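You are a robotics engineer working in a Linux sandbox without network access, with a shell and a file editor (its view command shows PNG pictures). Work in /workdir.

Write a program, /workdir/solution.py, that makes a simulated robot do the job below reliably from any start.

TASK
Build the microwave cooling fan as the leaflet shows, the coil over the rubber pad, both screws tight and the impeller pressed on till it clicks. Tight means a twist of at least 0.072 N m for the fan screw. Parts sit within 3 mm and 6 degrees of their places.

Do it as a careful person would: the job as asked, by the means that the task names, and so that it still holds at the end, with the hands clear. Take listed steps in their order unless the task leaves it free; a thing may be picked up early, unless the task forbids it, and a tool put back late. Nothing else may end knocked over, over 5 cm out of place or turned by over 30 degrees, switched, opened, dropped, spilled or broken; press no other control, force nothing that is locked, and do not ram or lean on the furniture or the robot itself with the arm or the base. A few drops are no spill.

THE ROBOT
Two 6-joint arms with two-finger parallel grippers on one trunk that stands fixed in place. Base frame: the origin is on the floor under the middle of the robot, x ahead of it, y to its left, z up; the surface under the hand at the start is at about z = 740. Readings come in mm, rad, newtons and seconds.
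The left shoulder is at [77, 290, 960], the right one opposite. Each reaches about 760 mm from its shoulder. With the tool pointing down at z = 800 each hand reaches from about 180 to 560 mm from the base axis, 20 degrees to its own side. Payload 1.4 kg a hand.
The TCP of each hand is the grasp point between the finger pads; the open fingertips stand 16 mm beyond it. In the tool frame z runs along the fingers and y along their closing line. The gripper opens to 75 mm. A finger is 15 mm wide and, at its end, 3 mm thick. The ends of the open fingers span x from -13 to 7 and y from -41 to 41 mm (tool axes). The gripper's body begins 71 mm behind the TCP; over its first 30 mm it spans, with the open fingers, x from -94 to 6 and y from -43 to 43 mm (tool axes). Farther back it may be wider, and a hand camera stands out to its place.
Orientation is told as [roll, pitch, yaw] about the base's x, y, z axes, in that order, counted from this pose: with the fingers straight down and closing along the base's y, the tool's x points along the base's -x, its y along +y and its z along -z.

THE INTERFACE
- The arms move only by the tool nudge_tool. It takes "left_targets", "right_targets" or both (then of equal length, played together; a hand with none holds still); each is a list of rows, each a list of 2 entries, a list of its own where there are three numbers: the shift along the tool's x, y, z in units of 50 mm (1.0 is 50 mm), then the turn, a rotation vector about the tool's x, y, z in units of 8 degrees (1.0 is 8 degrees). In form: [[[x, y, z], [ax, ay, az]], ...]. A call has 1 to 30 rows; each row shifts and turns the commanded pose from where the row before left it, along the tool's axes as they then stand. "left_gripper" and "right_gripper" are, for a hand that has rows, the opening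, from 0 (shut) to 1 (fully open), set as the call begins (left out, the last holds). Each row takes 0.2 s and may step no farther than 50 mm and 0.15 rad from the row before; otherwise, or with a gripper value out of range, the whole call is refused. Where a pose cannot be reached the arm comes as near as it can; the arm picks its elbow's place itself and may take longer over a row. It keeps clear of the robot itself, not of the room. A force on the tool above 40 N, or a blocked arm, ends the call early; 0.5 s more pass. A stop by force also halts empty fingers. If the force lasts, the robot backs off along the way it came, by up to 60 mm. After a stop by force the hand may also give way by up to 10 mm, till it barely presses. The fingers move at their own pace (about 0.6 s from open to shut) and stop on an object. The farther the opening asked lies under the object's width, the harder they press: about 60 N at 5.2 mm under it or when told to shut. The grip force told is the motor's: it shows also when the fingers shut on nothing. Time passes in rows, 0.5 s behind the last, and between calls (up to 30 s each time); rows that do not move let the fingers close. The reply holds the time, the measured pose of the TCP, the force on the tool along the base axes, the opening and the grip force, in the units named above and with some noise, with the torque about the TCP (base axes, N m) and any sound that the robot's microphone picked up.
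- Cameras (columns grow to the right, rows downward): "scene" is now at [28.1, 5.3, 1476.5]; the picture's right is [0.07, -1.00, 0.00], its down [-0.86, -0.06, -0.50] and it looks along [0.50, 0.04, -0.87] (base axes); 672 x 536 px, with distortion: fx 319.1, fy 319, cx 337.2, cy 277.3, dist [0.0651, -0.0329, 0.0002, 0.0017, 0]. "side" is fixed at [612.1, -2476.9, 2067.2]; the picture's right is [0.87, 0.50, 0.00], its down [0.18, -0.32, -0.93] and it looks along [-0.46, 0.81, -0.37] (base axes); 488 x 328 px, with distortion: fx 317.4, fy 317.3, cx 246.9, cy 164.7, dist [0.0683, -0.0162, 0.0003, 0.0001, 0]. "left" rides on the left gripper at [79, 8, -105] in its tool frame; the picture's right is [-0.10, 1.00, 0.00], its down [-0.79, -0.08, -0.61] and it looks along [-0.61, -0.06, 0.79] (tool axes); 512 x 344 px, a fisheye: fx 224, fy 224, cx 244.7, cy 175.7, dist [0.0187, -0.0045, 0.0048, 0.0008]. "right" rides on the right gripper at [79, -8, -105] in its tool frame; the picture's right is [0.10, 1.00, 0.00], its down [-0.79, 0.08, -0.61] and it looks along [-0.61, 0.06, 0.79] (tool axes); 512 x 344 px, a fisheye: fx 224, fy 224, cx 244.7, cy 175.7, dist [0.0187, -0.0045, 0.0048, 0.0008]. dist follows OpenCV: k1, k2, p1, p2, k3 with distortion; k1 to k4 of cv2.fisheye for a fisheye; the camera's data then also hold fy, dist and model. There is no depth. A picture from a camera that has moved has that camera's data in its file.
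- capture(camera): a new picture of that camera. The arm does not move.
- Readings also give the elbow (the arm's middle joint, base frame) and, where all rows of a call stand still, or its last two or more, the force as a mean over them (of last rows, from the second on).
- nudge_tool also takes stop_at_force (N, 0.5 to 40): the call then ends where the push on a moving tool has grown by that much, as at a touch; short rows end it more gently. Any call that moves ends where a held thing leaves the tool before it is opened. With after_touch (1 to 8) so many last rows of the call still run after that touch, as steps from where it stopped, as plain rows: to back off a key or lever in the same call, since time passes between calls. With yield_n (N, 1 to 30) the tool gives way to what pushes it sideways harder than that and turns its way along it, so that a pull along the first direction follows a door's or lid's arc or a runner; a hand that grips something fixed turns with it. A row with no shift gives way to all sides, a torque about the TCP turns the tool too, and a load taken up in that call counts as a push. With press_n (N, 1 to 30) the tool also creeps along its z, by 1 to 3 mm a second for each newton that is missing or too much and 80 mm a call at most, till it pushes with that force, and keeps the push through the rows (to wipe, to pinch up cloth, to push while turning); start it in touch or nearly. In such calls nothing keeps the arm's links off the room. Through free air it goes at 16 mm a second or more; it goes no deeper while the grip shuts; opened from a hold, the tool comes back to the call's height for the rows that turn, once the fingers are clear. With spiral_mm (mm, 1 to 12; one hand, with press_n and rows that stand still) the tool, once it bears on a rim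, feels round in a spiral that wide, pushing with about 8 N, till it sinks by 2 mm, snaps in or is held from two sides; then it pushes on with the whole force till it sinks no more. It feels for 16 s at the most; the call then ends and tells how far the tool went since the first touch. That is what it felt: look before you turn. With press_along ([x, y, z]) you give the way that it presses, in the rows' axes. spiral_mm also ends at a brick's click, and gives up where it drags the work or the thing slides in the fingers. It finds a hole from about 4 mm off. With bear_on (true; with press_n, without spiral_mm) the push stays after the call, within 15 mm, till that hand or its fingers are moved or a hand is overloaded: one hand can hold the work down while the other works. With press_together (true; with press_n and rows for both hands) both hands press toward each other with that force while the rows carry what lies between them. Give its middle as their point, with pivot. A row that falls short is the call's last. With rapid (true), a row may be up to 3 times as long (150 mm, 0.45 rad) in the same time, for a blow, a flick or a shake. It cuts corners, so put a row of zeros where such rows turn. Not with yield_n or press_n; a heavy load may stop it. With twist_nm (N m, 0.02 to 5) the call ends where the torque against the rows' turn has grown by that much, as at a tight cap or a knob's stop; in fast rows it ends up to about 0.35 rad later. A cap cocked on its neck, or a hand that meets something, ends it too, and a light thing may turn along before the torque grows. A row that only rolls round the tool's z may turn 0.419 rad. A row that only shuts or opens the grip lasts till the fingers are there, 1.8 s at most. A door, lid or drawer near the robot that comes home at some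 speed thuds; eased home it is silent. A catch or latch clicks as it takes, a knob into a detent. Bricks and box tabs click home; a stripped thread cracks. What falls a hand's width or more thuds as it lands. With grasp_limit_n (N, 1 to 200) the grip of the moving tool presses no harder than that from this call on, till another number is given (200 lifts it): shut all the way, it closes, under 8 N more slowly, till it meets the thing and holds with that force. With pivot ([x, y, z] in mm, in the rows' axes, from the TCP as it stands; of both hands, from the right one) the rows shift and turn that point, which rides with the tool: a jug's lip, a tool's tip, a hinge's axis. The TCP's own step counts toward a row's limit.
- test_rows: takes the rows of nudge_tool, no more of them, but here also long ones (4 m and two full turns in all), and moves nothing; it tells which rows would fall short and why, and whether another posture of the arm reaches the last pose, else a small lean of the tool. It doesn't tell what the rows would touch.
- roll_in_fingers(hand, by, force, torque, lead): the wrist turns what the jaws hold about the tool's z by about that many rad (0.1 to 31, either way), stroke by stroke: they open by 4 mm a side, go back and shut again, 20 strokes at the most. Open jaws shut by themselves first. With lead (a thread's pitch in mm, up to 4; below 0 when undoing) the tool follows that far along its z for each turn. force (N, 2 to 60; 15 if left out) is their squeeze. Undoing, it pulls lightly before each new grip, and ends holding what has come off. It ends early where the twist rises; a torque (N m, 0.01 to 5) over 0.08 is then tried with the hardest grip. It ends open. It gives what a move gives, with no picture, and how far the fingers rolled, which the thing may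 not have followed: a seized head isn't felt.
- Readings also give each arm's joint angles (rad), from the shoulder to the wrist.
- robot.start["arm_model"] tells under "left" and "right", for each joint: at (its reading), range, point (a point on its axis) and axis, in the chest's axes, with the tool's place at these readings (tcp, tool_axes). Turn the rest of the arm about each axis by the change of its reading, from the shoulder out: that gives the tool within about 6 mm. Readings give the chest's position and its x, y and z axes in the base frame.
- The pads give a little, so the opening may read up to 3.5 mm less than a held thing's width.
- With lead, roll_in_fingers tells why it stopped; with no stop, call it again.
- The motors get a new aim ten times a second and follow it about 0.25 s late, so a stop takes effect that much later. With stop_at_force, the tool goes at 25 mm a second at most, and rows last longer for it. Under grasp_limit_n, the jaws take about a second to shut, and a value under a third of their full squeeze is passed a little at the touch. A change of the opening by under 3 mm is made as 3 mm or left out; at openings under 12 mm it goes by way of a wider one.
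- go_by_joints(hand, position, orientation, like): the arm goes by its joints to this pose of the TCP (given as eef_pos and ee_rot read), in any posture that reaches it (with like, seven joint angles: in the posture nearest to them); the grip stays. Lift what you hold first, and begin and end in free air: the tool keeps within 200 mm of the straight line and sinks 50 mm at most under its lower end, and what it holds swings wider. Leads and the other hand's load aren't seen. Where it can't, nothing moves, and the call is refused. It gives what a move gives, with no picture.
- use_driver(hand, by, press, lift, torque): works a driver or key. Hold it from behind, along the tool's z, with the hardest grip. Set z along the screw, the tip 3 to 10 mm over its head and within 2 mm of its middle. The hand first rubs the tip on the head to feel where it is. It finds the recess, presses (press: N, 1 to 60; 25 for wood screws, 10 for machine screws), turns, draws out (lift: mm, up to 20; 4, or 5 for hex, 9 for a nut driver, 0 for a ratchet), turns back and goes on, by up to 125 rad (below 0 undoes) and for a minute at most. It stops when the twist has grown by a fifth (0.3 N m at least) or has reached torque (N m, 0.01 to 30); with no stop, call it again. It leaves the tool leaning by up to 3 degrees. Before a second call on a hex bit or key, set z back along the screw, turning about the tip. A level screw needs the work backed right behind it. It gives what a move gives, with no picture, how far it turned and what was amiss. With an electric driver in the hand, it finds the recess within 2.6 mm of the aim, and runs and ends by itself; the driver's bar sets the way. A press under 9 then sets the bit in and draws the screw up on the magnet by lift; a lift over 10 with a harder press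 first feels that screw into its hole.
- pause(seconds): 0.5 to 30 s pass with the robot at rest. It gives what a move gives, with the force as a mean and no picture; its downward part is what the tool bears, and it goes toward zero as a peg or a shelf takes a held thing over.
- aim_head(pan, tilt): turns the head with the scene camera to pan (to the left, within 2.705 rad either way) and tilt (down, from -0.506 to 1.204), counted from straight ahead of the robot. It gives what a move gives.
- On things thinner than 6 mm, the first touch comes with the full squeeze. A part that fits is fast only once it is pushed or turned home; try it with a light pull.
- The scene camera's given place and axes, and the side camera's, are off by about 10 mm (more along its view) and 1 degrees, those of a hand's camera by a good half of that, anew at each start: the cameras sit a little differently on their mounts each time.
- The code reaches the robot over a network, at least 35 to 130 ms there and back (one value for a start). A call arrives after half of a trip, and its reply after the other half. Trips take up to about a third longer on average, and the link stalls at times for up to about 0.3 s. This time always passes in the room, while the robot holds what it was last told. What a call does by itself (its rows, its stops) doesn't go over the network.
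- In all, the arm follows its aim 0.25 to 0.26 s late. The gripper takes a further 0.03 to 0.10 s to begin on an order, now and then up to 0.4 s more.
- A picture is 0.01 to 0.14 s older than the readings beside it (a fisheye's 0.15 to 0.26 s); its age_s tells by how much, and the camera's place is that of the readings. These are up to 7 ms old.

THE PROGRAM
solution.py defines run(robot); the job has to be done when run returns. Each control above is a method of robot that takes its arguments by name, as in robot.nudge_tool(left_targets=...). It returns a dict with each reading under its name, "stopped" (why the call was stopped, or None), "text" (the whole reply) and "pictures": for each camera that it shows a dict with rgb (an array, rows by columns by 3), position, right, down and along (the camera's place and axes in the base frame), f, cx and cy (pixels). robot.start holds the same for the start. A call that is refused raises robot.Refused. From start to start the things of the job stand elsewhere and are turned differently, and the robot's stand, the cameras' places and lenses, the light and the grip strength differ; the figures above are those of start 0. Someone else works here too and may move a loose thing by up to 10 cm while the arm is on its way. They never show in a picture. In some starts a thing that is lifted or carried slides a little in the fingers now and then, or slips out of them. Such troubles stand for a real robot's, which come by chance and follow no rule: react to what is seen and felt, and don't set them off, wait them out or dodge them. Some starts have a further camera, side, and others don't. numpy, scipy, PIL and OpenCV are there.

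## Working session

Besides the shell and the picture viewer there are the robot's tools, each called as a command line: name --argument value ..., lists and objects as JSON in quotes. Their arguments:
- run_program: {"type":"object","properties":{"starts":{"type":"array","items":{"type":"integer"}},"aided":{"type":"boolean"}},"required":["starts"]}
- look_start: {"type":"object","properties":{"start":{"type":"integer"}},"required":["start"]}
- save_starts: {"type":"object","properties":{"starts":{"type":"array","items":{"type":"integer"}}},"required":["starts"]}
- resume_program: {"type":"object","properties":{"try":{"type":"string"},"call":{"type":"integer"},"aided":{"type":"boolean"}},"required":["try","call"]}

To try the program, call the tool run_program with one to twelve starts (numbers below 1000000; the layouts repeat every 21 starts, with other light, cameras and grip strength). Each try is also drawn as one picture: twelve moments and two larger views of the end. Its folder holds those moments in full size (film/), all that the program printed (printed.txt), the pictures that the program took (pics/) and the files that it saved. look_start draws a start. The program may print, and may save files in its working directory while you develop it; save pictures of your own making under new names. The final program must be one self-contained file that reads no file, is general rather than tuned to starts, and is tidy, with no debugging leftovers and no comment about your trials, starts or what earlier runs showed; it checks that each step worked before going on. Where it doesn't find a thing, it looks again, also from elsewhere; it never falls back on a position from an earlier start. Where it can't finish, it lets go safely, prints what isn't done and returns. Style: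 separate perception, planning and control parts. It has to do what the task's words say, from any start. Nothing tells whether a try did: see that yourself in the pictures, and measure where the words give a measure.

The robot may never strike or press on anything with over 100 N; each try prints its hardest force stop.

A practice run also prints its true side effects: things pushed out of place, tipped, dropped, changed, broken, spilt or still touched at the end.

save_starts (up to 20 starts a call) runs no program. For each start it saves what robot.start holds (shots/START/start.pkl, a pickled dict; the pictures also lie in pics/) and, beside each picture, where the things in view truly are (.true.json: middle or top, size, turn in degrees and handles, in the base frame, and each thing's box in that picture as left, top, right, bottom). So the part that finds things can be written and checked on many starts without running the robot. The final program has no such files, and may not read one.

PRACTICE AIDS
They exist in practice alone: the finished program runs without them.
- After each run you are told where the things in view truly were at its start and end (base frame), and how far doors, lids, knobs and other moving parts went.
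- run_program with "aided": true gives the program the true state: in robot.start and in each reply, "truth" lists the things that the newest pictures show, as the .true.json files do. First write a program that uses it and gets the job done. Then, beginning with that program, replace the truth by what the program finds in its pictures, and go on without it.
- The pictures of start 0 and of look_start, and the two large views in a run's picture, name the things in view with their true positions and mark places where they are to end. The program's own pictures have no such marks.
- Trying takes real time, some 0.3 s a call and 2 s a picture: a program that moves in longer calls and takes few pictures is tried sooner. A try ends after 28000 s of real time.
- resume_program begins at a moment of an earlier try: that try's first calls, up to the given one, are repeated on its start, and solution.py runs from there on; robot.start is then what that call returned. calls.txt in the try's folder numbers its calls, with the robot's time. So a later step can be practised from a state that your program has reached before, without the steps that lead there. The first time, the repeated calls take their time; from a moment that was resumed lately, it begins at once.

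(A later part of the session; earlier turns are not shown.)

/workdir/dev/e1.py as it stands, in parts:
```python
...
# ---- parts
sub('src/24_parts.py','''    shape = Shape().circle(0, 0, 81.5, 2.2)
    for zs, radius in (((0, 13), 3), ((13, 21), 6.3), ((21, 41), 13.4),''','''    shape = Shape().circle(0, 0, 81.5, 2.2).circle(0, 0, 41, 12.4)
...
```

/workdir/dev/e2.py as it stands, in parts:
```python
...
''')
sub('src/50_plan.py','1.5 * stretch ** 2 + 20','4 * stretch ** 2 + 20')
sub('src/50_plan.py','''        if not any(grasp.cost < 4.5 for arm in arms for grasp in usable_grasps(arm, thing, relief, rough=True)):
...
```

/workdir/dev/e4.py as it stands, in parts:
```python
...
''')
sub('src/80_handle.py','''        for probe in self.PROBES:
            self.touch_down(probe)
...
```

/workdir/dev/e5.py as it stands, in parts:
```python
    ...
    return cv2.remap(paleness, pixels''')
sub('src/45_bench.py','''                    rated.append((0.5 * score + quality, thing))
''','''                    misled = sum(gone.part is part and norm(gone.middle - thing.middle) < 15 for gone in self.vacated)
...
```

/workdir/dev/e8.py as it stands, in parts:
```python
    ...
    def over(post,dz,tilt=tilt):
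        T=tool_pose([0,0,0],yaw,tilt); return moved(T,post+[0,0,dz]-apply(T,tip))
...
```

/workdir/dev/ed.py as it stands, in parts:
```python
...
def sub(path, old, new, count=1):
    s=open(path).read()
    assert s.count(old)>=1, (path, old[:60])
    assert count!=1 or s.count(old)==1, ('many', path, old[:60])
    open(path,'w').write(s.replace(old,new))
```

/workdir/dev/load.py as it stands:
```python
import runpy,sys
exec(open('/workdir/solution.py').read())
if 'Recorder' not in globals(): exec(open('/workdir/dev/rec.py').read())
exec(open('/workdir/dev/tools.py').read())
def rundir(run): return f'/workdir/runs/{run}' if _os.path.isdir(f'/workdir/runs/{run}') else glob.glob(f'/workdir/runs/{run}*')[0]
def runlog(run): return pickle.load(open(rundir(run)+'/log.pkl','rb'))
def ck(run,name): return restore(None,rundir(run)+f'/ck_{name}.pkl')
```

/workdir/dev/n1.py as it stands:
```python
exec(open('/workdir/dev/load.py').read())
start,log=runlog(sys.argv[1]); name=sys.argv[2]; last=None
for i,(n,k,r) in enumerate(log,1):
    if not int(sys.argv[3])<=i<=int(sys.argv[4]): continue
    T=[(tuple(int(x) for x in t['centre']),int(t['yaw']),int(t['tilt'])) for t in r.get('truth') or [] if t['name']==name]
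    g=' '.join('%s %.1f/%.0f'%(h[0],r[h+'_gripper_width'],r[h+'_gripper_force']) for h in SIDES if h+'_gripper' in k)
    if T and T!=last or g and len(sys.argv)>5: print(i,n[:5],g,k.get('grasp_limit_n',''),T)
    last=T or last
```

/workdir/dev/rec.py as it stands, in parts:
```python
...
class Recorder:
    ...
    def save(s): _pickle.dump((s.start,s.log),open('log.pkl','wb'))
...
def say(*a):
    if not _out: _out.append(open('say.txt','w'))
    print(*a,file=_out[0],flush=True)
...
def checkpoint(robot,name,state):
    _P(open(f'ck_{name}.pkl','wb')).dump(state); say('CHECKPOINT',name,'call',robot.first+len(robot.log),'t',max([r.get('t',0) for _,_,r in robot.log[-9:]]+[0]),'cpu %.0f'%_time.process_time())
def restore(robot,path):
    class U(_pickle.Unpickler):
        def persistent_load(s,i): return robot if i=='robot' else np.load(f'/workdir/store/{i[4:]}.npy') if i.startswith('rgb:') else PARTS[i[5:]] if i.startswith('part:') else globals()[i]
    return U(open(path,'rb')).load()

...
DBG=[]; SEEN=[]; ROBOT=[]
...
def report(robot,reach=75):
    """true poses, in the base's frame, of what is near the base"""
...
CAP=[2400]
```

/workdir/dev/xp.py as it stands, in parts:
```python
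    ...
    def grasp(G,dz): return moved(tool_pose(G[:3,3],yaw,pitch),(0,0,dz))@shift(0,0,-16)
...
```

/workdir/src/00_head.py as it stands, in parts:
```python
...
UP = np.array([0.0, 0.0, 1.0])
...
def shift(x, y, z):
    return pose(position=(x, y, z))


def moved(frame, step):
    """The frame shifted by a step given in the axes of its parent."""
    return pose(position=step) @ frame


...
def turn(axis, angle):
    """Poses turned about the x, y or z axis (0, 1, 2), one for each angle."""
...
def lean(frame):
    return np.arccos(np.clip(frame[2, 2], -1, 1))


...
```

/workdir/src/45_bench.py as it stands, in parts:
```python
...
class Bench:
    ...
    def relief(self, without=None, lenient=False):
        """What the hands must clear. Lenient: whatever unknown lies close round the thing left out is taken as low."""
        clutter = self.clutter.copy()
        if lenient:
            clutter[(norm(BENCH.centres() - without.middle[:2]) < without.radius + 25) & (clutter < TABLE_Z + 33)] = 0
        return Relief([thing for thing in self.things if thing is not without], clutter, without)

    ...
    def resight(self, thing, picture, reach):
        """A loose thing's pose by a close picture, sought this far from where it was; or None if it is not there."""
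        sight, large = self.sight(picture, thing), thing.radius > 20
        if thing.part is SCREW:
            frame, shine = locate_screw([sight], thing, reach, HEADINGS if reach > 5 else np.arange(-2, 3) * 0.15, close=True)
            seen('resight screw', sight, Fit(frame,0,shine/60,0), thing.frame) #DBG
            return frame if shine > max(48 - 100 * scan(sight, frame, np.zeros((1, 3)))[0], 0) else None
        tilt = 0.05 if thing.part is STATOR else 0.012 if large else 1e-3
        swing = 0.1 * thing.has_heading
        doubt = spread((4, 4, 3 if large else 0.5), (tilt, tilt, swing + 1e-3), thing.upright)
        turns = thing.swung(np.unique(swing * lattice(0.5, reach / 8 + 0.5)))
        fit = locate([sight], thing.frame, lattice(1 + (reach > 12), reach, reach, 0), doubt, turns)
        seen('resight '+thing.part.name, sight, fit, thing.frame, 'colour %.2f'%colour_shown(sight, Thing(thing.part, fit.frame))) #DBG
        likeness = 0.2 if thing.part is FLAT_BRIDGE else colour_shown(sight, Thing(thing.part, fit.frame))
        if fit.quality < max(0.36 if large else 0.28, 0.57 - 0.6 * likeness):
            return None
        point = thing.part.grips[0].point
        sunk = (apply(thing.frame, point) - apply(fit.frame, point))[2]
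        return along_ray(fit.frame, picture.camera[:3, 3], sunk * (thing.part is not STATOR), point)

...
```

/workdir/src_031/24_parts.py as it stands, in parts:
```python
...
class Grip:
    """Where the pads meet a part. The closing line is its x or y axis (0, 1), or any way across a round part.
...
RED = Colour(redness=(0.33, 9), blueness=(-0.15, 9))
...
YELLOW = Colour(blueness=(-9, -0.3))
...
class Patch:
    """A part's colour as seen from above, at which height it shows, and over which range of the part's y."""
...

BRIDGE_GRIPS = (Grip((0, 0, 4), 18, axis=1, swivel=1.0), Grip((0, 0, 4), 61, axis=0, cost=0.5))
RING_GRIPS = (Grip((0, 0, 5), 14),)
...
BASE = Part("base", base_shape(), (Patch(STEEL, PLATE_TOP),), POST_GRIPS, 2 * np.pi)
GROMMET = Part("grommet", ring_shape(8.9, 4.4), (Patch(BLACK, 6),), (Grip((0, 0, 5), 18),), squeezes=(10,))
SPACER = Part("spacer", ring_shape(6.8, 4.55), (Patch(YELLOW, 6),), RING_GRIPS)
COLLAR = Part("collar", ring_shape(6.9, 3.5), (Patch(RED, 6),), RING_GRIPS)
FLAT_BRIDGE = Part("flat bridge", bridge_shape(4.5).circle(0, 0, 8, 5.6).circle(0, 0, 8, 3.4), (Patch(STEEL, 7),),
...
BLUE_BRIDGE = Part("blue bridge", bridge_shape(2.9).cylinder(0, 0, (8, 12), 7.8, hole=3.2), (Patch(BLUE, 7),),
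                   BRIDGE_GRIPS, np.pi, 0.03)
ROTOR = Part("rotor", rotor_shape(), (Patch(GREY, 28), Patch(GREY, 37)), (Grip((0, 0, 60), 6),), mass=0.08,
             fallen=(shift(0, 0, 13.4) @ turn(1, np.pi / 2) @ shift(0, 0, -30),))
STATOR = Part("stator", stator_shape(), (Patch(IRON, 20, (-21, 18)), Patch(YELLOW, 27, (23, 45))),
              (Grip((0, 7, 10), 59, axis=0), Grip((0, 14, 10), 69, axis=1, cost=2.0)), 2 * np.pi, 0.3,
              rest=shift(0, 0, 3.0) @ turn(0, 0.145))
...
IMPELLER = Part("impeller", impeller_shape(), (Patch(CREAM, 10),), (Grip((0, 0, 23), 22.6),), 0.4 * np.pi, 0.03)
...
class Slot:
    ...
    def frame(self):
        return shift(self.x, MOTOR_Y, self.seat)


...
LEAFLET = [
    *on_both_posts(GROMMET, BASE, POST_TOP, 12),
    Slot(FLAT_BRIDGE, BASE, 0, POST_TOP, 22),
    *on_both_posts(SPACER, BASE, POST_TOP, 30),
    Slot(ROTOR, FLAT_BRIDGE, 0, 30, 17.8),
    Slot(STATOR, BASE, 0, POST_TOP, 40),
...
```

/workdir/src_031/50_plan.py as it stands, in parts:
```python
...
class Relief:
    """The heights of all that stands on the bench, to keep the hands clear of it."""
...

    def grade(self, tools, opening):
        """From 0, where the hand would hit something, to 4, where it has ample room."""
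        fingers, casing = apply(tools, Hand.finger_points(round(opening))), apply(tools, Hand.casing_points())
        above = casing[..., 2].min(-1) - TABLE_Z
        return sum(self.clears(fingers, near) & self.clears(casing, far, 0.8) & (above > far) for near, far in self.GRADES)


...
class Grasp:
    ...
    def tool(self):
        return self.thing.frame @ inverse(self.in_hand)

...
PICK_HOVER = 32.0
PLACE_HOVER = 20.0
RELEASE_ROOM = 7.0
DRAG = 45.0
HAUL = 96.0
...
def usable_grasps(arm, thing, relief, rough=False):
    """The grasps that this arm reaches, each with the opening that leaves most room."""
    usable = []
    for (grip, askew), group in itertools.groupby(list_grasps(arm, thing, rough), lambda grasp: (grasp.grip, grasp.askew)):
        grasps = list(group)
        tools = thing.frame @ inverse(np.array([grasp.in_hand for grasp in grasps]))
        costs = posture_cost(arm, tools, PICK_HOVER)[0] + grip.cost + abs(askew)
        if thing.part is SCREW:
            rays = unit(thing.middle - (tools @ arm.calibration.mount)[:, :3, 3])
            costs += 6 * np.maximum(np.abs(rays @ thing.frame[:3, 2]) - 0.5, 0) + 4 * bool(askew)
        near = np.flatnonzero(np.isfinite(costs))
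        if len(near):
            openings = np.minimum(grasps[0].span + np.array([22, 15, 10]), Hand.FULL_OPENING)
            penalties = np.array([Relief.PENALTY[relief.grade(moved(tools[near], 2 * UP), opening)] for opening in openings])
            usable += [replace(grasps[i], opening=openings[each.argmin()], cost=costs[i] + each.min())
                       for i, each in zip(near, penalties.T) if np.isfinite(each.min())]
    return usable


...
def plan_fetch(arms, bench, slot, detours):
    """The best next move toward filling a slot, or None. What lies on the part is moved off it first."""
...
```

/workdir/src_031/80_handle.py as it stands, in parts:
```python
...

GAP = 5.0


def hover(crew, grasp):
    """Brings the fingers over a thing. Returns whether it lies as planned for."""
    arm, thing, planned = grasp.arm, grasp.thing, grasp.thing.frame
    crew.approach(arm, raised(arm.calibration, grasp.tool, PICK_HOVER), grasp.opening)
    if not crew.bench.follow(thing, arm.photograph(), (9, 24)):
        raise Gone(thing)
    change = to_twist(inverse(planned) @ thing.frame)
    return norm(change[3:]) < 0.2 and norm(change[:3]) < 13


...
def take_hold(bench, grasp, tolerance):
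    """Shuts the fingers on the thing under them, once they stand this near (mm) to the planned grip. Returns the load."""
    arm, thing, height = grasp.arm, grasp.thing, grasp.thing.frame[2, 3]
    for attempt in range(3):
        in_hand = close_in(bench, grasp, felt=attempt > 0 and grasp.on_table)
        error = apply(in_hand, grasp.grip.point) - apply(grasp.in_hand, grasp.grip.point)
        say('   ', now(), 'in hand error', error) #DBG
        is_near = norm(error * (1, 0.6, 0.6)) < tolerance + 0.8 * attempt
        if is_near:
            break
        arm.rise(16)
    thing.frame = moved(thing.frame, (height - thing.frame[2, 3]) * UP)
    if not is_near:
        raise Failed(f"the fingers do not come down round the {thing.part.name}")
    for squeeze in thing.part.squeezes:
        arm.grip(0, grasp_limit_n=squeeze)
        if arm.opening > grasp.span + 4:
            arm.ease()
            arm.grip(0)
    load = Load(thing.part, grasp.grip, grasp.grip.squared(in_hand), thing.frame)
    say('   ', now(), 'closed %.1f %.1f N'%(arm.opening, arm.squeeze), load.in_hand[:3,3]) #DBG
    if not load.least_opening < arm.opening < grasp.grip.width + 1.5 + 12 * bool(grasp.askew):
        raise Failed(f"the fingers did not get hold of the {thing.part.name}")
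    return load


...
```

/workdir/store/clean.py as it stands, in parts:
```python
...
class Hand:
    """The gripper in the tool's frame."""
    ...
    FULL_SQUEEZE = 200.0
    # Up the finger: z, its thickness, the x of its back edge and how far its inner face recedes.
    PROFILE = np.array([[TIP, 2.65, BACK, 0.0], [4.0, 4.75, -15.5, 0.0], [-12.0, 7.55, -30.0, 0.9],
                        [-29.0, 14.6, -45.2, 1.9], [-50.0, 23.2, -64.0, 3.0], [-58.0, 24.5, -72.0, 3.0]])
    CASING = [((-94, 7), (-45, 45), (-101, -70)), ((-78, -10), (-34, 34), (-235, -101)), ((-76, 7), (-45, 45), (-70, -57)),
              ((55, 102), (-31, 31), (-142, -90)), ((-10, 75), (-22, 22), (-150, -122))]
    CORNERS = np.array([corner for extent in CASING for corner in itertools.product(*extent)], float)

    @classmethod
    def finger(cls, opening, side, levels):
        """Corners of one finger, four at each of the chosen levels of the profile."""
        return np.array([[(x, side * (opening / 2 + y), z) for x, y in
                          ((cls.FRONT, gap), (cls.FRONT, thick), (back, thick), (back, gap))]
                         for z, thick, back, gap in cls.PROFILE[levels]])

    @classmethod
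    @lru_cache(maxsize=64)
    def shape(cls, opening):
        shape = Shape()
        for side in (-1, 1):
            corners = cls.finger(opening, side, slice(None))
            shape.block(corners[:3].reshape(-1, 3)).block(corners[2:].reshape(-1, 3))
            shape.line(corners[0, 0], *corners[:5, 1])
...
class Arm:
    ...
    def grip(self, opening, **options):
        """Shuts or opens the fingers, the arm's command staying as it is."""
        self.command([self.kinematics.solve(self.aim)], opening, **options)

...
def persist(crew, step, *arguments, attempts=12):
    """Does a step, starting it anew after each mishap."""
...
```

```bash
cd /workdir; for r in 031_start367 027_start304 027_start294; do echo == $r; grep -E "PLAN|resight grommet|TROUBLE|closed|truth" runs/$r/say.txt | head -34 | cut -c1-170; done; python dev/n1.py 031_start367 'rubber grommet' 72 135 | cut -c1-120 | uniq -f3 | head -20
```

```text
== 031_start367
[70] PLAN drag grommet left cost 0.4 [736.15 177.42 744.97] tilt 0.85
  ~ [73] resight grommet q0.70 n87 d [ 0.3  6.4 -0.3] [0 0 0] colour 0.76
  ~ [80] resight grommet q0.14 n87 d [ 8.3 -2.3 -0. ] [0 0 0] colour 0.01
  ~ [80] resight grommet q0.30 n87 d [ 26.1 -10.   -0. ] [0 0 0] colour 0.60
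[80] PLAN drag grommet left cost -0.0 [722.38 175.24 744.97] tilt 0.85
  ~ [82] resight grommet q0.76 n87 d [ 5.5  3.1 -0.3] [0 0 0] colour 0.77
  ~ [89] resight grommet q0.75 n87 d [ 5.  -4.  -0.2] [0 0 0] colour 0.78
   truth: base [484.0, -38.0, 776.0] -93.0 0
[89] PLAN grommet left  cost 1.0 [494.98 122.87 745.31] tilt 0.40 0.40 J6 -0.0 1.0 bend 1.42 0.87 grip 18 askew -0.00
  ~ [91] resight grommet q0.74 n87 d [ 1.9 -1.  -0.2] [0 0 0] colour 0.72
  ~ [93] resight grommet q0.68 n87 d [-0.4 -0.2 -0.2] [0 0 0] colour 0.74
  ~ [95] resight grommet q0.66 n87 d [ 0.3  0.1 -0.4] [0 0 0] colour 0.74
    [96] closed 15.8 7.9 N [ 3.83  0.   17.97]
   truth: base [484.0, -38.0, 776.0] -93.0 0 grommet(-23 -2 17 y17 t0)
[112] PLAN grommet left relay grommet cost 2.2 [687.9  178.95 744.97] tilt 0.70 0.70 J6 -0.4 0.8 bend 0.50 1.87 grip 18 askew -0.00
  ~ [114] resight grommet q0.25 n87 d [-10.3  -1.4  -0.1] [0 0 0] colour 0.55
  ~ [114] resight grommet q0.31 n87 d [-13.2  -2.3   0. ] [0 0 0] colour 0.57
[114] PLAN grommet left relay grommet cost 1.9 [674.68 176.67 744.97] tilt 0.70 0.70 J6 -0.4 0.8 bend 0.66 1.87 grip 18 askew -0.00
  ~ [116] resight grommet q0.23 n87 d [ 7.6  3.9 -0. ] [0 0 0] colour 0.57
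  ~ [116] resight grommet q0.69 n87 d [15.2  5.4 -0.3] [0 0 0] colour 0.63
[116] PLAN grommet left relay grommet cost 2.4 [689.25 181.88 744.97] tilt 0.70 0.70 J6 -0.4 0.8 bend 0.49 1.87 grip 18 askew -0.00
  ~ [118] resight grommet q0.70 n87 d [ 0.3 -3.3 -0.2] [0 0 0] colour 0.72
[119] TROUBLE the left arm was stopped: stopped in row 6 (left hand): the force on the tool passed its limit at 40 N (the readings are from after the stop); the commanded
   truth: base [484.0, -38.0, 776.0] -93.0 0 grommet(-23 -2 17 y17 t0)
[122] PLAN grommet left relay grommet cost 3.0 [689.23 178.55 744.97] tilt 0.76 0.76 J6 -0.1 1.5 bend 0.76 1.52 grip 18 askew -0.00
  ~ [125] resight grommet q0.68 n87 d [-0.7  0.4 -0. ] [0 0 0] colour 0.72
  ~ [127] resight grommet q0.64 n87 d [-0.1  0.2  0.1] [0 0 0] colour 0.68
  ~ [129] resight grommet q0.63 n87 d [-1.7 -0.  -0.4] [0 0 0] colour 0.59
    [130] closed 16.2 7.6 N [ 7.51 -0.   16.26]
[137] PLAN grommet right  cost 0.5 [347.51  -1.56 745.12] tilt 0.00 0.00 J6 -0.9 1.5 bend 1.24 0.94 grip 18 askew -0.00
  ~ [140] resight grommet q0.84 n86 d [-0.7  3.  -0.1] [0 0 0] colour 0.62
  ~ [142] resight grommet q0.76 n86 d [-0.2  0.4 -0. ] [0 0 0] colour 0.69
  ~ [145] resight grommet q0.80 n87 d [-0.5  0.5 -0.2] [0 0 0] colour 0.52
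  ~ [149] resight grommet q0.74 n86 d [-0.1  0.4 -0.3] [0 0 0] colour 0.67
== 027_start304
[70] PLAN drag grommet left cost 0.3 [734.   176.97 745.11] tilt 0.85
  ~ [73] resight grommet q0.60 n87 d [ 2.6  6.1 -0.3] [0 0 0] colour 0.73
   truth: base [484.0, -38.0, 776.0] -93.0 0
[83] PLAN grommet left  cost 1.0 [493.97 122.64 745.05] tilt 0.40 0.40 J6 0.1 1.0 bend 1.41 0.88 grip 18
  ~ [85] resight grommet q0.62 n86 d [ 2.7 -0.  -0.3] [0 0 0] colour 0.70
  ~ [87] resight grommet q0.59 n86 d [-0.   0.2 -0.2] [0 0 0] colour 0.73
  ~ [91] resight grommet q0.49 n86 d [ 0.1 -0.4 -0.3] [0 0 0] colour 0.74
    [92] closed 16.0 6.6 N [ 4.33  0.   18.09]
   truth: base [484.0, -38.0, 776.0] -93.0 0 grommet(-23 -2 17 y20 t0)
[105] PLAN grommet left relay grommet cost 2.2 [694.39 184.83 745.11] tilt 0.70 0.70 J6 -0.2 0.8 bend 0.49 1.87 grip 18
  ~ [107] resight grommet q0.21 n87 d [ 9.8 -8.   0. ] [0 0 0] colour 0.25
  ~ [107] resight grommet q0.21 n87 d [23.6 -9.7 -0. ] [0 0 0] colour 0.54
[107] TROUBLE the grommet is not where it was
   truth: base [484.0, -38.0, 776.0] -93.0 0 grommet(-23 -2 17 y20 t0)
[114] PLAN grommet left relay grommet cost 5.3 [725.23 177.19 745.19] tilt 0.80 0.80 J6 0.1 1.5 bend 0.37 1.52 grip 18
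  ~ [116] resight grommet q0.33 n87 d [ 8.  -2.7  0. ] [0 0 0] colour 0.70
[116] TROUBLE the left arm does not reach there
   truth: base [484.0, -38.0, 776.0] -93.0 0 grommet(-23 -2 17 y20 t0)
[119] PLAN grommet left relay grommet cost 0.4 [733.36 174.51 745.19] tilt 0.85 0.85 J6 -1.3 -1.3 bend 0.50 0.98 grip None
  ~ [121] resight grommet q0.63 n87 d [-6.1  2.1 -0.3] [0 0 0] colour 0.73
[129] PLAN grommet left relay grommet cost 3.7 [692.9  182.11 745.19] tilt 0.76 0.76 J6 -0.2 1.5 bend 0.70 1.52 grip 18
  ~ [131] resight grommet q0.25 n86 d [-0.5 -0.1  0. ] [0 0 0] colour 0.38
  ~ [131] resight grommet q0.33 n87 d [23.4  0.1 -0.1] [0 0 0] colour 0.51
[131] PLAN grommet left relay grommet cost -0.1 [716.01 182.17 745.19] tilt 0.85 0.85 J6 -1.3 -1.3 bend 0.73 1.12 grip None
  ~ [133] resight grommet q0.70 n87 d [-5.6 -2.  -0.3] [0 0 0] colour 0.74
[139] PLAN grommet left relay grommet cost 2.7 [675.56 189.11 745.19] tilt 0.76 0.76 J6 -0.4 1.5 bend 0.77 1.52 grip 18
  ~ [141] resight grommet q0.26 n87 d [ 8.4 -7.6  0. ] [0 0 0] colour 0.39
  ~ [141] resight grommet q0.55 n87 d [28.  -3.8 -0.1] [0 0 0] colour 0.60
[141] PLAN grommet left relay grommet cost 5.1 [703.24 185.25 745.19] tilt 0.70 0.70 J6 -0.2 0.8 bend 0.37 1.87 grip 18
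  ~ [143] resight grommet q0.64 n86 d [ 4.7 -3.1 -0.4] [0 0 0] colour 0.69
  ~ [145] resight grommet q0.60 n86 d [ 5.3  0.4 -0.1] [0 0 0] colour 0.66
  ~ [150] resight grommet q0.45 n87 d [-2.1  0.6 -0.2] [0 0 0] colour 0.55
    [151] closed 16.0 7.7 N [ 7.93  0.   15.97]
[158] PLAN grommet right  cost 0.5 [345.98  -1.37 745.12] tilt 0.00 0.00 J6 -0.9 1.5 bend 1.25 0.94 grip 18
== 027_start294
[68] PLAN drag grommet left cost -0.2 [707.15 145.11 745.33] tilt 0.85
  ~ [71] resight grommet q0.46 n86 d [ 3.9  0.4 -0.1] [0 0 0] colour 0.70
[77] PLAN drag grommet left cost -0.4 [668.14 154.58 745.33] tilt 0.75
  ~ [79] resight grommet q0.29 n87 d [ 8.  -6.9  0. ] [0 0 0] colour 0.56
[85] PLAN drag screw right cost 3.4 [670.86 -49.39 743.58] tilt 0.65
[88] PLAN drag screw right cost 3.3 [671.11 -56.64 743.58] tilt 0.65
   truth: base [529.0, -91.0, 776.0] 88.0 0
[96] PLAN grommet right  cost 1.0 [329.61 -40.56 744.81] tilt 0.40 0.40 J6 -0.7 -1.0 bend 1.86 0.92 grip 18
  ~ [98] resight grommet q0.77 n87 d [ 2.8  1.8 -0.2] [0 0 0] colour 0.77
  ~ [100] resight grommet q0.77 n87 d [-1.   1.5 -0.1] [0 0 0] colour 0.74
  ~ [103] resight grommet q0.72 n86 d [ 0.8  1.5 -0.1] [0 0 0] colour 0.77
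    [104] closed 15.7 10.6 N [ 3.81 -0.   18.77]
   truth: base [529.0, -91.0, 776.0] 88.0 0 grommet(-23 -3 17 y99 t0)
[119] PLAN grommet left relay grommet cost 2.4 [629.56 163.3  745.33] tilt 0.50 0.50 J6 -0.1 1.0 bend 0.68 1.69 grip 18
  ~ [122] resight grommet q0.20 n87 d [-8.4  3.2  0. ] [0 0 0] colour 0.00
  ~ [122] resight grommet q0.21 n87 d [25.2 -5.9 -0. ] [0 0 0] colour 0.24
[122] TROUBLE the grommet is not where it was
   truth: base [529.0, -91.0, 776.0] 88.0 0 grommet(-23 -3 17 y99 t0)
[129] PLAN grommet left relay grommet cost 3.9 [674.06 154.61 745.14] tilt 0.60 0.60 J6 -0.0 1.0 bend 0.37 1.74 grip 18
  ~ [131] resight grommet q0.45 n86 d [ 2.7 -1.7 -0.1] [0 0 0] colour 0.66
  ~ [133] resight grommet q0.34 n87 d [ 0.   1.5 -0. ] [0 0 0] colour 0.61
  ~ [137] resight grommet q0.51 n86 d [-0.4 -0.6 -0.4] [0 0 0] colour 0.66
    [138] closed 15.5 8.7 N [ 3.08 -0.   19.71]
[145] PLAN grommet right  cost 1.3 [396.65  83.25 745.12] tilt 0.40 0.40 J6 -0.3 -0.6 bend 1.14 0.83 grip 18
  ~ [148] resight grommet q0.78 n87 d [ 2.1 -0.8 -0.3] [0 0 0] colour 0.72
  ~ [150] resight grommet q0.66 n87 d [-1.4  2.1 -0.3] [0 0 0] colour 0.71
  ~ [152] resight grommet q0.63 n87 d [ 1.2  1.3 -0.4] [0 0 0] colour 0.67
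    [153] closed 16.0 8.4 N [ 3.44 -0.   18.33]
   truth: base [529.0, -91.0, 776.0] 88.0 0 grommet(-23 -3 17 y99 t0) grommet(22 -2 17 y7 t0)
[191] PLAN flat bridge right  cost 1.3 [436.03 -75.68 743.83] tilt 0.50 0.50 J6 -1.6 -1.2 bend 1.28 0.77 grip 18
    [199] closed 16.9 60.3 N [ 3.3   0.   19.12]
   truth: base [529.0, -91.0, 776.0] 88.0 0 grommet(-23 -3 17 y99 t0) grommet(22 -2 17 y7 t0) bridge(-1 -3 26 y1 t0)
[212] PLAN spacer right  cost 1.0 [ 440.99 -148.14  745.11] tilt 0.40 0.40 J6 -1.3 -1.0 bend 1.54 0.87 grip 14
    [219] closed 12.2 59.3 N [ 1.31 -0.   19.28]
72 nudge l 0.0/36  [((744, 168, 745), -44, 0), ((504, 117, 745), -5, 0)]
75 nudge   [((744, 168, 745), -44, 3), ((504, 117, 745), -5, 0)]
76 nudge   [((744, 168, 745), -44, 0), ((504, 117, 745), -5, 0)]
77 nudge   [((736, 168, 745), -45, 0), ((504, 117, 745), -5, 0)]
84 nudge   [((736, 168, 745), -45, 1), ((504, 117, 745), -5, 0)]
85 nudge   [((736, 168, 745), -45, 0), ((504, 117, 745), -5, 0)]
86 nudge   [((697, 172, 745), -44, 0), ((504, 117, 745), -5, 0)]
88 nudge   [((697, 173, 745), -44, 0), ((504, 117, 745), -5, 0)]
97 nudge   [((697, 173, 745), -44, 0), ((505, 117, 770), -5, 0)]
98 nudge   [((697, 173, 745), -44, 0), ((481, -16, 834), -77, 0)]
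100 nudge   [((697, 173, 745), -44, 0), ((484, -12, 818), -76, 1)]
102 nudge   [((697, 173, 745), -44, 0), ((483, -15, 818), -77, 2)]
103 nudge   [((697, 173, 745), -44, 0), ((484, -15, 818), -77, 2)]
104 nudge   [((697, 173, 745), -44, 0), ((483, -15, 819), -77, 2)]
105 nudge   [((697, 173, 745), -44, 0), ((483, -15, 815), -77, 2)]
106 nudge   [((697, 173, 745), -44, 0), ((483, -15, 804), -78, 2)]
108 nudge   [((697, 173, 745), -44, 0), ((483, -15, 757), -76, 1)]
110 nudge l 25.0/0 200.0 [((697, 173, 745), -44, 0), ((483, -15, 757), -76, 0)]
130 nudge l 16.2/8 10 [((697, 173, 745), -42, 0), ((483, -15, 757), -76, 0)]
131 nudge   [((699, 172, 769), -42, 0), ((483, -15, 757), -76, 0)]
```

```bash
cd /workdir; cat > dev/e32.py <<'E'
exec(open('/workdir/dev/ed.py').read())
sub('src/80_handle.py','''GAP = 5.0


def hover''','''def hover''')
sub('src/50_plan.py','''PLACE_HOVER = 20.0
''','''PLACE_HOVER = 20.0
GAP = 5.0
''')
sub('src/50_plan.py','''    def grade(self, tools, opening):
''','''    @classmethod
    def penalty_for(cls, room):
        """What speaks against leaving the fingers only this much room."""
        return np.interp(room, [near for near, _ in cls.GRADES], cls.PENALTY[1:])

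    def grade(self, tools, opening):
''')
sub('src/50_plan.py','''    """The grasps that this arm reaches, each with the opening that leaves most room."""
    usable = []
''','''    """The grasps that this arm reaches, each with the opening that leaves most room, inside and outside the fingers.

    The last gap to the table is closed by the shoulder alone, so the fingers drift toward it as they come down.
    """
    usable, spares, way = [], np.array([22, 15, 10]), thing.middle - arm.kinematics.root
    drift = GAP * way[2] * way[:2] / (way[:2] @ way[:2])
''')
sub('src/50_plan.py','''            openings = np.minimum(grasps[0].span + np.array([22, 15, 10]), Hand.FULL_OPENING)
            penalties = np.array([Relief.PENALTY[relief.grade(moved(tools[near], 2 * UP), opening)] for opening in openings])
''','''            openings = np.minimum(grasps[0].span + spares, Hand.FULL_OPENING)
            penalties = np.array([Relief.PENALTY[relief.grade(moved(tools[near], 2 * UP), opening)] for opening in openings])
            drifts = np.abs(tools[near, :2, 1] @ drift) * [grasps[i].on_table for i in near]
            penalties += Relief.penalty_for(spares[:, None] / 2 - drifts)
''')
sub('src/45_bench.py','''max(0.36 if large else 0.28,''','''max(0.36 if large or reach > 5 else 0.28,''')
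sub('src/24_parts.py','''BRIDGE_GRIPS = (''','''def on_its_side(radius, middle):
    """How a round part lies once it has fallen over."""
    return (shift(0, 0, radius) @ turn(1, np.pi / 2) @ shift(0, 0, -middle),)


BRIDGE_GRIPS = (''')
sub('src/24_parts.py','''(Grip((0, 0, 5), 18),), squeezes=(10,))''','''(Grip((0, 0, 5), 18),), squeezes=(10,),
               fallen=on_its_side(8.9, 5))''')
sub('src/24_parts.py','''(Patch(YELLOW, 6),), RING_GRIPS)''','''(Patch(YELLOW, 6),), RING_GRIPS, fallen=on_its_side(6.8, 5))''')
sub('src/24_parts.py','''(Patch(RED, 6),), RING_GRIPS)''','''(Patch(RED, 6),), RING_GRIPS, fallen=on_its_side(6.9, 5))''')
sub('src/24_parts.py','''fallen=(shift(0, 0, 13.4) @ turn(1, np.pi / 2) @ shift(0, 0, -30),))''','''fallen=on_its_side(13.4, 30))''')
sub('src/80_handle.py','''    if not load.least_opening < arm.opening < grasp.grip.width + 1.5 + 12 * bool(grasp.askew):''','''    least = grasp.grip.width - 4.5 if thing.part.fallen else load.least_opening
    if not least < arm.opening < grasp.grip.width + 1.5 + 12 * bool(grasp.askew):''')
E
python dev/e32.py; cat > dev/r7.py <<'E'
def run(robot):
    robot=Recorder(robot); ROBOT.append(robot); robot.first=246; CAP[0]=900
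    crew=restore(robot,'/workdir/runs/031_start366/ck_1.pkl')
    for a in crew.arms: a.reply=robot.start
    try:
        persist(crew,fill,LEAFLET[1],attempts=5); report(robot)
    except Exception:
        import traceback; say('CRASH',traceback.format_exc()); report(robot)
    finally:
        for n,s,q,t in DBG: say('cand',n,'%.2f %.2f'%(s,q),t.middle,'lean %.1f'%lean(t.frame),t.frame[:2,2])
        checkpoint(robot,'end',crew); robot.save()
E
./build.sh dev/rec.py dev/r7.py; cat > dev/t32.py <<'E'
exec(open('/workdir/dev/load.py').read())
crew=ck('031_start366','g')
t=plan_fetch(crew.arms,crew.bench,LEAFLET[0],0); g=t.grasp
print(t.cost,t.relay,g.thing.middle,g.opening,g.tool[:3,1],g.cost)
print(crew.bench.loose[0].part is next(p for p in (STATOR,IMPELLER,ROTOR,BLUE_BRIDGE) if p.name==crew.bench.loose[0].part.name), GROMMET.fallen)
E
time python dev/t32.py
```

```text
0.4611650971207247 False [482.44 144.46 745.65] 40.0 [-0.96  0.28  0.  ] 0.1288156708608534
True (array([[ 0. ,  0. ,  1. , -5. ],
       [ 0. ,  1. ,  0. ,  0. ],
       [-1. ,  0. ,  0. ,  8.9],
       [ 0. ,  0. ,  0. ,  1. ]]),)
real	0m1.410s
user	0m1.781s
sys	0m0.123s
```

resume_program --try "031_start366" --call 246 --aided true

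```text
start 366: the program ran to its end; ended at 797 s after 144 calls; force stops 0; side effects: none; picture: runs/032_start366/film.png
truly, at the start (base frame, mm): fan base middle [459.0, 21.0, 776.0], turned -86.0 degrees; rubber grommet middle [490.0, 129.0, 745.0], turned 171.0 degrees; brass spacer middle [314.0, 276.0, 745.0], turned -176.0 degrees; rubber grommet middle [337.0, 379.0, 745.0], turned -160.0 degrees; brass spacer middle [352.0, -34.0, 745.0], turned -118.0 degrees; flat bearing bridge middle [305.0, 24.0, 744.0], turned -74.0 degrees; fan rotor middle [362.0, 181.0, 781.0], turned 172.0 degrees; fan stator middle [411.0, 355.0, 754.0], turned 129.0 degrees; blue bearing bridge middle [310.0, 151.0, 746.0], turned -107.0 degrees; thrust collar middle [370.0, -119.0, 745.0], turned -38.0 degrees; fan impeller middle [564.0, -158.0, 753.0], turned -88.0 degrees; stator rest middle [496.0, 310.0, 745.0], turned -90.0 degrees; fan screw block middle [442.0, -200.0, 748.0], turned -90.0 degrees; green screwdriver middle [553.0, -317.0, 755.0], turned 27.0 degrees; rotor block middle [552.0, 190.0, 749.0], turned -90.0 degrees
truly, at the end (base frame, mm): fan base middle [459.0, 21.0, 776.0], turned -86.0 degrees; rubber grommet middle [454.0, 43.0, 757.0], turned 131.0 degrees; brass spacer middle [314.0, 276.0, 745.0], turned -176.0 degrees; rubber grommet middle [458.0, -2.0, 757.0], turned 131.0 degrees; brass spacer middle [566.0, -7.0, 745.0], turned 118.0 degrees; brass spacer middle [352.0, -34.0, 745.0], turned -118.0 degrees; flat bearing bridge middle [446.0, 166.0, 744.0], turned 88.0 degrees; fan rotor middle [362.0, 181.0, 781.0], turned 172.0 degrees; fan stator middle [411.0, 355.0, 754.0], turned 129.0 degrees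; blue bearing bridge middle [310.0, 151.0, 746.0], turned -107.0 degrees; thrust collar middle [370.0, -119.0, 745.0], turned -38.0 degrees; fan impeller middle [564.0, -158.0, 753.0], turned -88.0 degrees; fan screw middle [552.0, -68.0, 743.0], turned -56.0 degrees; fan screw middle [588.0, 50.0, 744.0], turned 114.0 degrees; fan screw block middle [442.0, -200.0, 748.0], turned -90.0 degrees; rotor block middle [552.0, 190.0, 749.0], turned -90.0 degrees
Trouble: the grommet is not where it was.
Trouble: the grommet is not where it was.
Trouble: the grommet is not where it was.
Trouble: the grommet is not where it was.
```

```bash
cd /workdir; grep -v -E "wrist|land " runs/032_start366/say.txt | cut -c1-190 | head -120
```

```text
[246] PLAN grommet left  cost 0.7 [347.02  51.26 745.12] tilt 0.00 0.00 J6 -1.6 1.6 bend 1.61 0.83 grip 18 askew -0.00
  ~ [248] resight grommet q0.30 n87 d [4.5 1.3 0. ] [0 0 0] colour 0.60
  ~ [248] resight grommet q0.31 n87 d [ 4.4 -0.2  0. ] [0 0 0] colour 0.56
[248] TROUBLE the grommet is not where it was
   truth: base [459.0, 21.0, 776.0] -86.0 0 grommet(-22 -3 17 y-143 t0)
[255] PLAN grommet right relay grommet cost -0.2 [ 668.47 -566.95  748.96] tilt 0.85 0.85 J6 -1.5 -1.5 bend 0.82 1.18 grip None askew 0.00
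  ~ [258] resight grommet q0.29 n87 d [-8.1 -8.3 -0. ] [   0    0 -134] colour 0.04
  ~ [258] resight grommet q0.30 n87 d [-24.6 -21.2   0. ] [  0   0 103] colour 0.30
[258] TROUBLE the grommet is not where it was
   truth: base [459.0, 21.0, 776.0] -86.0 0 grommet(-22 -3 17 y-143 t0)
[286] PLAN grommet right relay grommet cost -0.6 [ 274.67 -572.21  748.96] tilt 0.40 0.40 J6 0.5 0.5 bend 1.99 2.19 grip None askew 0.00
  ~ [289] resight grommet q0.39 n69 d [-9.2  7.5  0. ] [  0   0 165] colour 0.00
  ~ [289] resight grommet q0.48 n69 d [-14.4   6.5  -0. ] [  0   0 273] colour 0.00
[289] TROUBLE the grommet is not where it was
   truth: base [459.0, 21.0, 776.0] -86.0 0 grommet(-22 -3 17 y-143 t0)
[318] PLAN grommet left relay grommet cost -0.5 [349.75  53.13 747.97] tilt 0.50 0.50 J6 0.5 0.5 bend 1.94 2.14 grip None askew 0.00
  ~ [320] resight grommet q0.76 n69 d [ 1.6 -1.2  0. ] [ 0  0 24] colour 0.53
  ~ [327] resight grommet q0.19 n69 d [ 8.8  1.4 -0. ] [   0    0 -163] colour 0.01
  ~ [327] resight grommet q0.49 n88 d [ 16.4 -23.2   0. ] [  0   0 360] colour 0.52
[327] PLAN grommet left relay grommet cost -0.5 [334.81  57.91 747.97] tilt 0.45 0.45 J6 0.5 0.5 bend 1.94 2.15 grip None askew 0.00
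  ~ [329] resight grommet q0.48 n87 d [ 0.7 -1.7  0. ] [  0   0 -96] colour 0.52
  ~ [336] resight grommet q0.21 n65 d [ 8.6 -9.1  0. ] [  0   0 -48] colour 0.19
  ~ [336] resight grommet q0.52 n76 d [ 16.1 -25.1   0. ] [  0   0 -14] colour 0.62
[336] PLAN grommet left relay grommet cost -0.1 [320.9   58.82 747.97] tilt 0.40 0.40 J6 0.8 0.8 bend 1.96 2.16 grip None askew 0.00
  ~ [338] resight grommet q0.47 n88 d [ 1.7 -0.6  0. ] [   0    0 -199] colour 0.50
  ~ [345] resight grommet q0.34 n87 d [ 2.9 -8.3 -0. ] [   0    0 -145] colour 0.44
  ~ [345] resight grommet q0.28 n87 d [  1.7 -15.    0. ] [   0    0 -208] colour 0.83
[345] TROUBLE the grommet is not where it was
   truth: base [459.0, 21.0, 776.0] -86.0 0 grommet(-22 -3 17 y-143 t0)
[352] PLAN grommet left relay flat bridge cost 1.7 [300.04  33.41 745.97] tilt 0.20 0.20 J6 0.4 -1.6 bend 1.18 1.58 grip 18 askew 0.00
  ~ [354] resight flat bridge q0.62 n166 d [-4.  -3.5 -2.6] [  2   0 253] colour 0.70
[354] PLAN grommet left relay flat bridge cost 1.7 [295.96  30.74 745.97] tilt 0.20 0.20 J6 0.2 -1.6 bend 1.15 1.58 grip 18 askew 0.00
  ~ [356] resight flat bridge q0.81 n141 d [-0.8 -1.5 -2.4] [-1 -1  7] colour 0.94
  ~ [358] resight flat bridge q0.74 n141 d [ 0.6 -0.7 -2.3] [-1 -1 -1] colour 0.94
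    [360] contact above 1.1
  ~ [360] resight flat bridge q0.79 n141 d [ 0.9 -1.  -3.7] [0 0 4] colour 0.93
    [360] in hand error [1.85 0.74 0.39]
    [361] closed 17.2 60.5 N [ 1.12  0.   16.1 ]
    [362] lifted 17.2 59.7 N 
  ~ [364] held flat bridge q0.65 n109 d [0.  0.2 0.1] [ 0 18  6]  [ 1.13  0.16 16.19]
[368] PLAN grommet left  cost 0.9 [290.23  68.36 745.03] tilt 0.20 0.20 J6 0.5 1.5 bend 1.41 0.80 grip 18 askew -0.00
  ~ [370] resight grommet q0.78 n85 d [ 0.8  0.1 -0.1] [0 0 0] colour 0.56
  ~ [372] resight grommet q0.80 n85 d [ 0.2  0.2 -0. ] [0 0 0] colour 0.52
    [374] contact above 0.0
  ~ [374] resight grommet q0.78 n85 d [-0.3 -0.3 -0.2] [0 0 0] colour 0.55
    [374] in hand error [0.23 0.47 0.12]
    [375] closed 15.8 8.9 N [-0.93 -0.   17.83]
    [376] lifted 15.8 8.3 N 
  ~ [378] held grommet q0.63 n52 d [-0.  -0.1 -0.3] [0 0 0]  [-0.93 -0.05 17.56]
  ~ [378] base q0.80 n250 d [-1.2 -0.4 -1.8] [-1  4  1]
    [378] look: off entry [-0.43  2.35 18.79] turn [-1.  9.  1.] open 15.8 
  ~ [380] held grommet q0.61 n52 d [ 0.  -0.1 -0. ] [0 0 0]  [-0.91 -0.11 17.53]
  ~ [380] base q0.78 n242 d [ 0.6  0.6 -1.3] [ 0  3 -1]
    [380] look: off entry [1.68 0.29 2.3 ] turn [-1. -4. -1.] open 15.8 
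    [383] trim miss 0.29 probe 0.0
    [384] dip depth 14.7 [-1.11 -0.09]
  ~ [385] held grommet q0.68 n57 d [-0.1  0.1 -0.3] [0 0 0]  [-0.98 -0.02 17.19]
  ~ [385] base q0.77 n259 d [-0.7  0.3 -1.9] [-1  7  1]
    [385] look: off entry [ -0.5    0.3  -13.84] turn [-17.  31. -18.] open 16.8 
    [386] seat [1.07 2.46 2.98] [1.1, -3.3, 7.7]
    [386] let go at [1.07 2.46 2.98]
  ~ [390] base q0.77 n278 d [ 0.7 -1.5 -1.1] [ 1  1 -2]
  ~ [390] built grommet q0.51 n43 d [ 0.2 -0.2 -0. ] [0 0 0] colour 0.33
   truth: base [459.0, 21.0, 776.0] -86.0 0 grommet(-22 -3 17 y-143 t0) grommet(23 -3 17 y-143 t0)
cand grommet 0.12 0.37 [ 678.56 -572.45  745.18] lean 0.0 [-0. -0.]
cand grommet 0.14 0.56 [ 668.47 -566.95  748.96] lean 1.6 [-0.74 -0.67]
cand grommet 0.11 0.21 [ 676.15 -564.87  748.94] lean 1.6 [0.03 1.  ]
cand grommet 0.13 0.27 [ 712.93 -573.18  745.01] lean 0.0 [0. 0.]
cand grommet 0.11 0.25 [ 580.7  -596.86  745.33] lean 0.0 [0. 0.]
cand grommet 0.17 0.26 [ 704.16 -567.89  748.92] lean 1.6 [-0.77 -0.63]
cand grommet 0.17 0.48 [ 574.31 -590.82  748.97] lean 1.6 [-0.59 -0.81]
cand grommet 0.13 0.49 [ 577.74 -593.28  748.97] lean 1.6 [-0.57 -0.82]
cand grommet 0.14 0.27 [ 693.72 -564.22  745.1 ] lean 0.0 [-0. -0.]
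cand grommet 0.15 0.36 [ 691.56 -565.35  749.  ] lean 1.6 [-0.63  0.78]
cand grommet 0.23 0.28 [ 746.57 -574.01  745.17] lean 0.0 [ 0. -0.]
cand grommet 0.14 0.39 [ 642.32 -568.47  745.12] lean 0.0 [0. 0.]
cand grommet 0.26 0.33 [ 744.87 -570.1   748.83] lean 1.6 [-0.49 -0.87]
cand grommet 0.17 0.33 [ 639.66 -567.86  748.93] lean 1.6 [-0.29 -0.96]
cand grommet 0.12 0.42 [ 529.97 -328.44  748.9 ] lean 1.6 [ 0.62 -0.78]
cand grommet 0.12 0.60 [ 274.67 -572.21  748.96] lean 1.6 [ 0.99 -0.12]
cand grommet 0.11 0.40 [231.93 127.19 748.78] lean 1.6 [-0.42  0.91]
cand grommet 0.11 0.29 [ 748.25 -575.41  748.98] lean 1.6 [-0.44  0.9 ]
cand grommet 0.14 0.27 [ 693.72 -564.22  745.1 ] lean 0.0 [-0. -0.]
cand grommet 0.15 0.36 [ 691.56 -565.35  749.  ] lean 1.6 [-0.63  0.78]
cand grommet 0.20 0.38 [ 692.69 -572.88  745.19] lean 0.0 [0. 0.]
cand grommet 0.15 0.31 [233.57  82.88 745.15] lean 0.0 [0. 0.]
cand grommet 0.11 0.09 [215.98 153.78 745.11] lean 0.0 [0. 0.]
cand grommet 0.10 0.41 [ 598.74 -123.14  745.14] lean 0.0 [ 0. -0.]
cand grommet 0.20 0.20 [ 682.21 -567.44  748.98] lean 1.6 [-0.91 -0.42]
cand grommet 0.19 0.23 [237.94  77.63 748.92] lean 1.6 [-0.99  0.15]
cand grommet 0.15 0.31 [238.45 186.35 749.06] lean 1.6 [-0.81  0.58]
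cand grommet 0.13 0.00 [ 646.39 -546.06  748.92] lean 1.6 [-0.9  -0.44]
cand grommet 0.13 0.16 [223.02 157.01 748.93] lean 1.6 [-0.94 -0.34]
cand grommet 0.35 0.46 [347.19  54.99 745.1 ] lean 0.0 [-0. -0.]
cand grommet 0.20 0.38 [ 692.69 -572.88  745.19] lean 0.0 [0. 0.]
cand grommet 0.15 0.31 [233.57  82.88 745.15] lean 0.0 [0. 0.]
cand grommet 0.11 0.09 [215.98 153.78 745.11] lean 0.0 [0. 0.]
cand grommet 0.10 0.41 [ 598.74 -123.14  745.14] lean 0.0 [ 0. -0.]
cand grommet 0.39 0.74 [291.67  85.3  747.97] lean 1.6 [0.97 0.25]
cand grommet 0.20 0.20 [ 682.21 -567.44  748.98] lean 1.6 [-0.91 -0.42]
cand grommet 0.19 0.23 [237.94  77.63 748.92] lean 1.6 [-0.99  0.15]
cand grommet 0.15 0.68 [349.82  51.47 748.93] lean 1.6 [0.99 0.17]
cand grommet 0.15 0.31 [238.45 186.35 749.06] lean 1.6 [-0.81  0.58]
cand grommet 0.14 0.77 [290.93  68.48 745.03] lean 0.0 [-0.  0.]
cand grommet 0.14 0.39 [293.33  71.59 748.9 ] lean 1.6 [0.94 0.35]
CHECKPOINT end call 390 t 796.8 cpu 29
```

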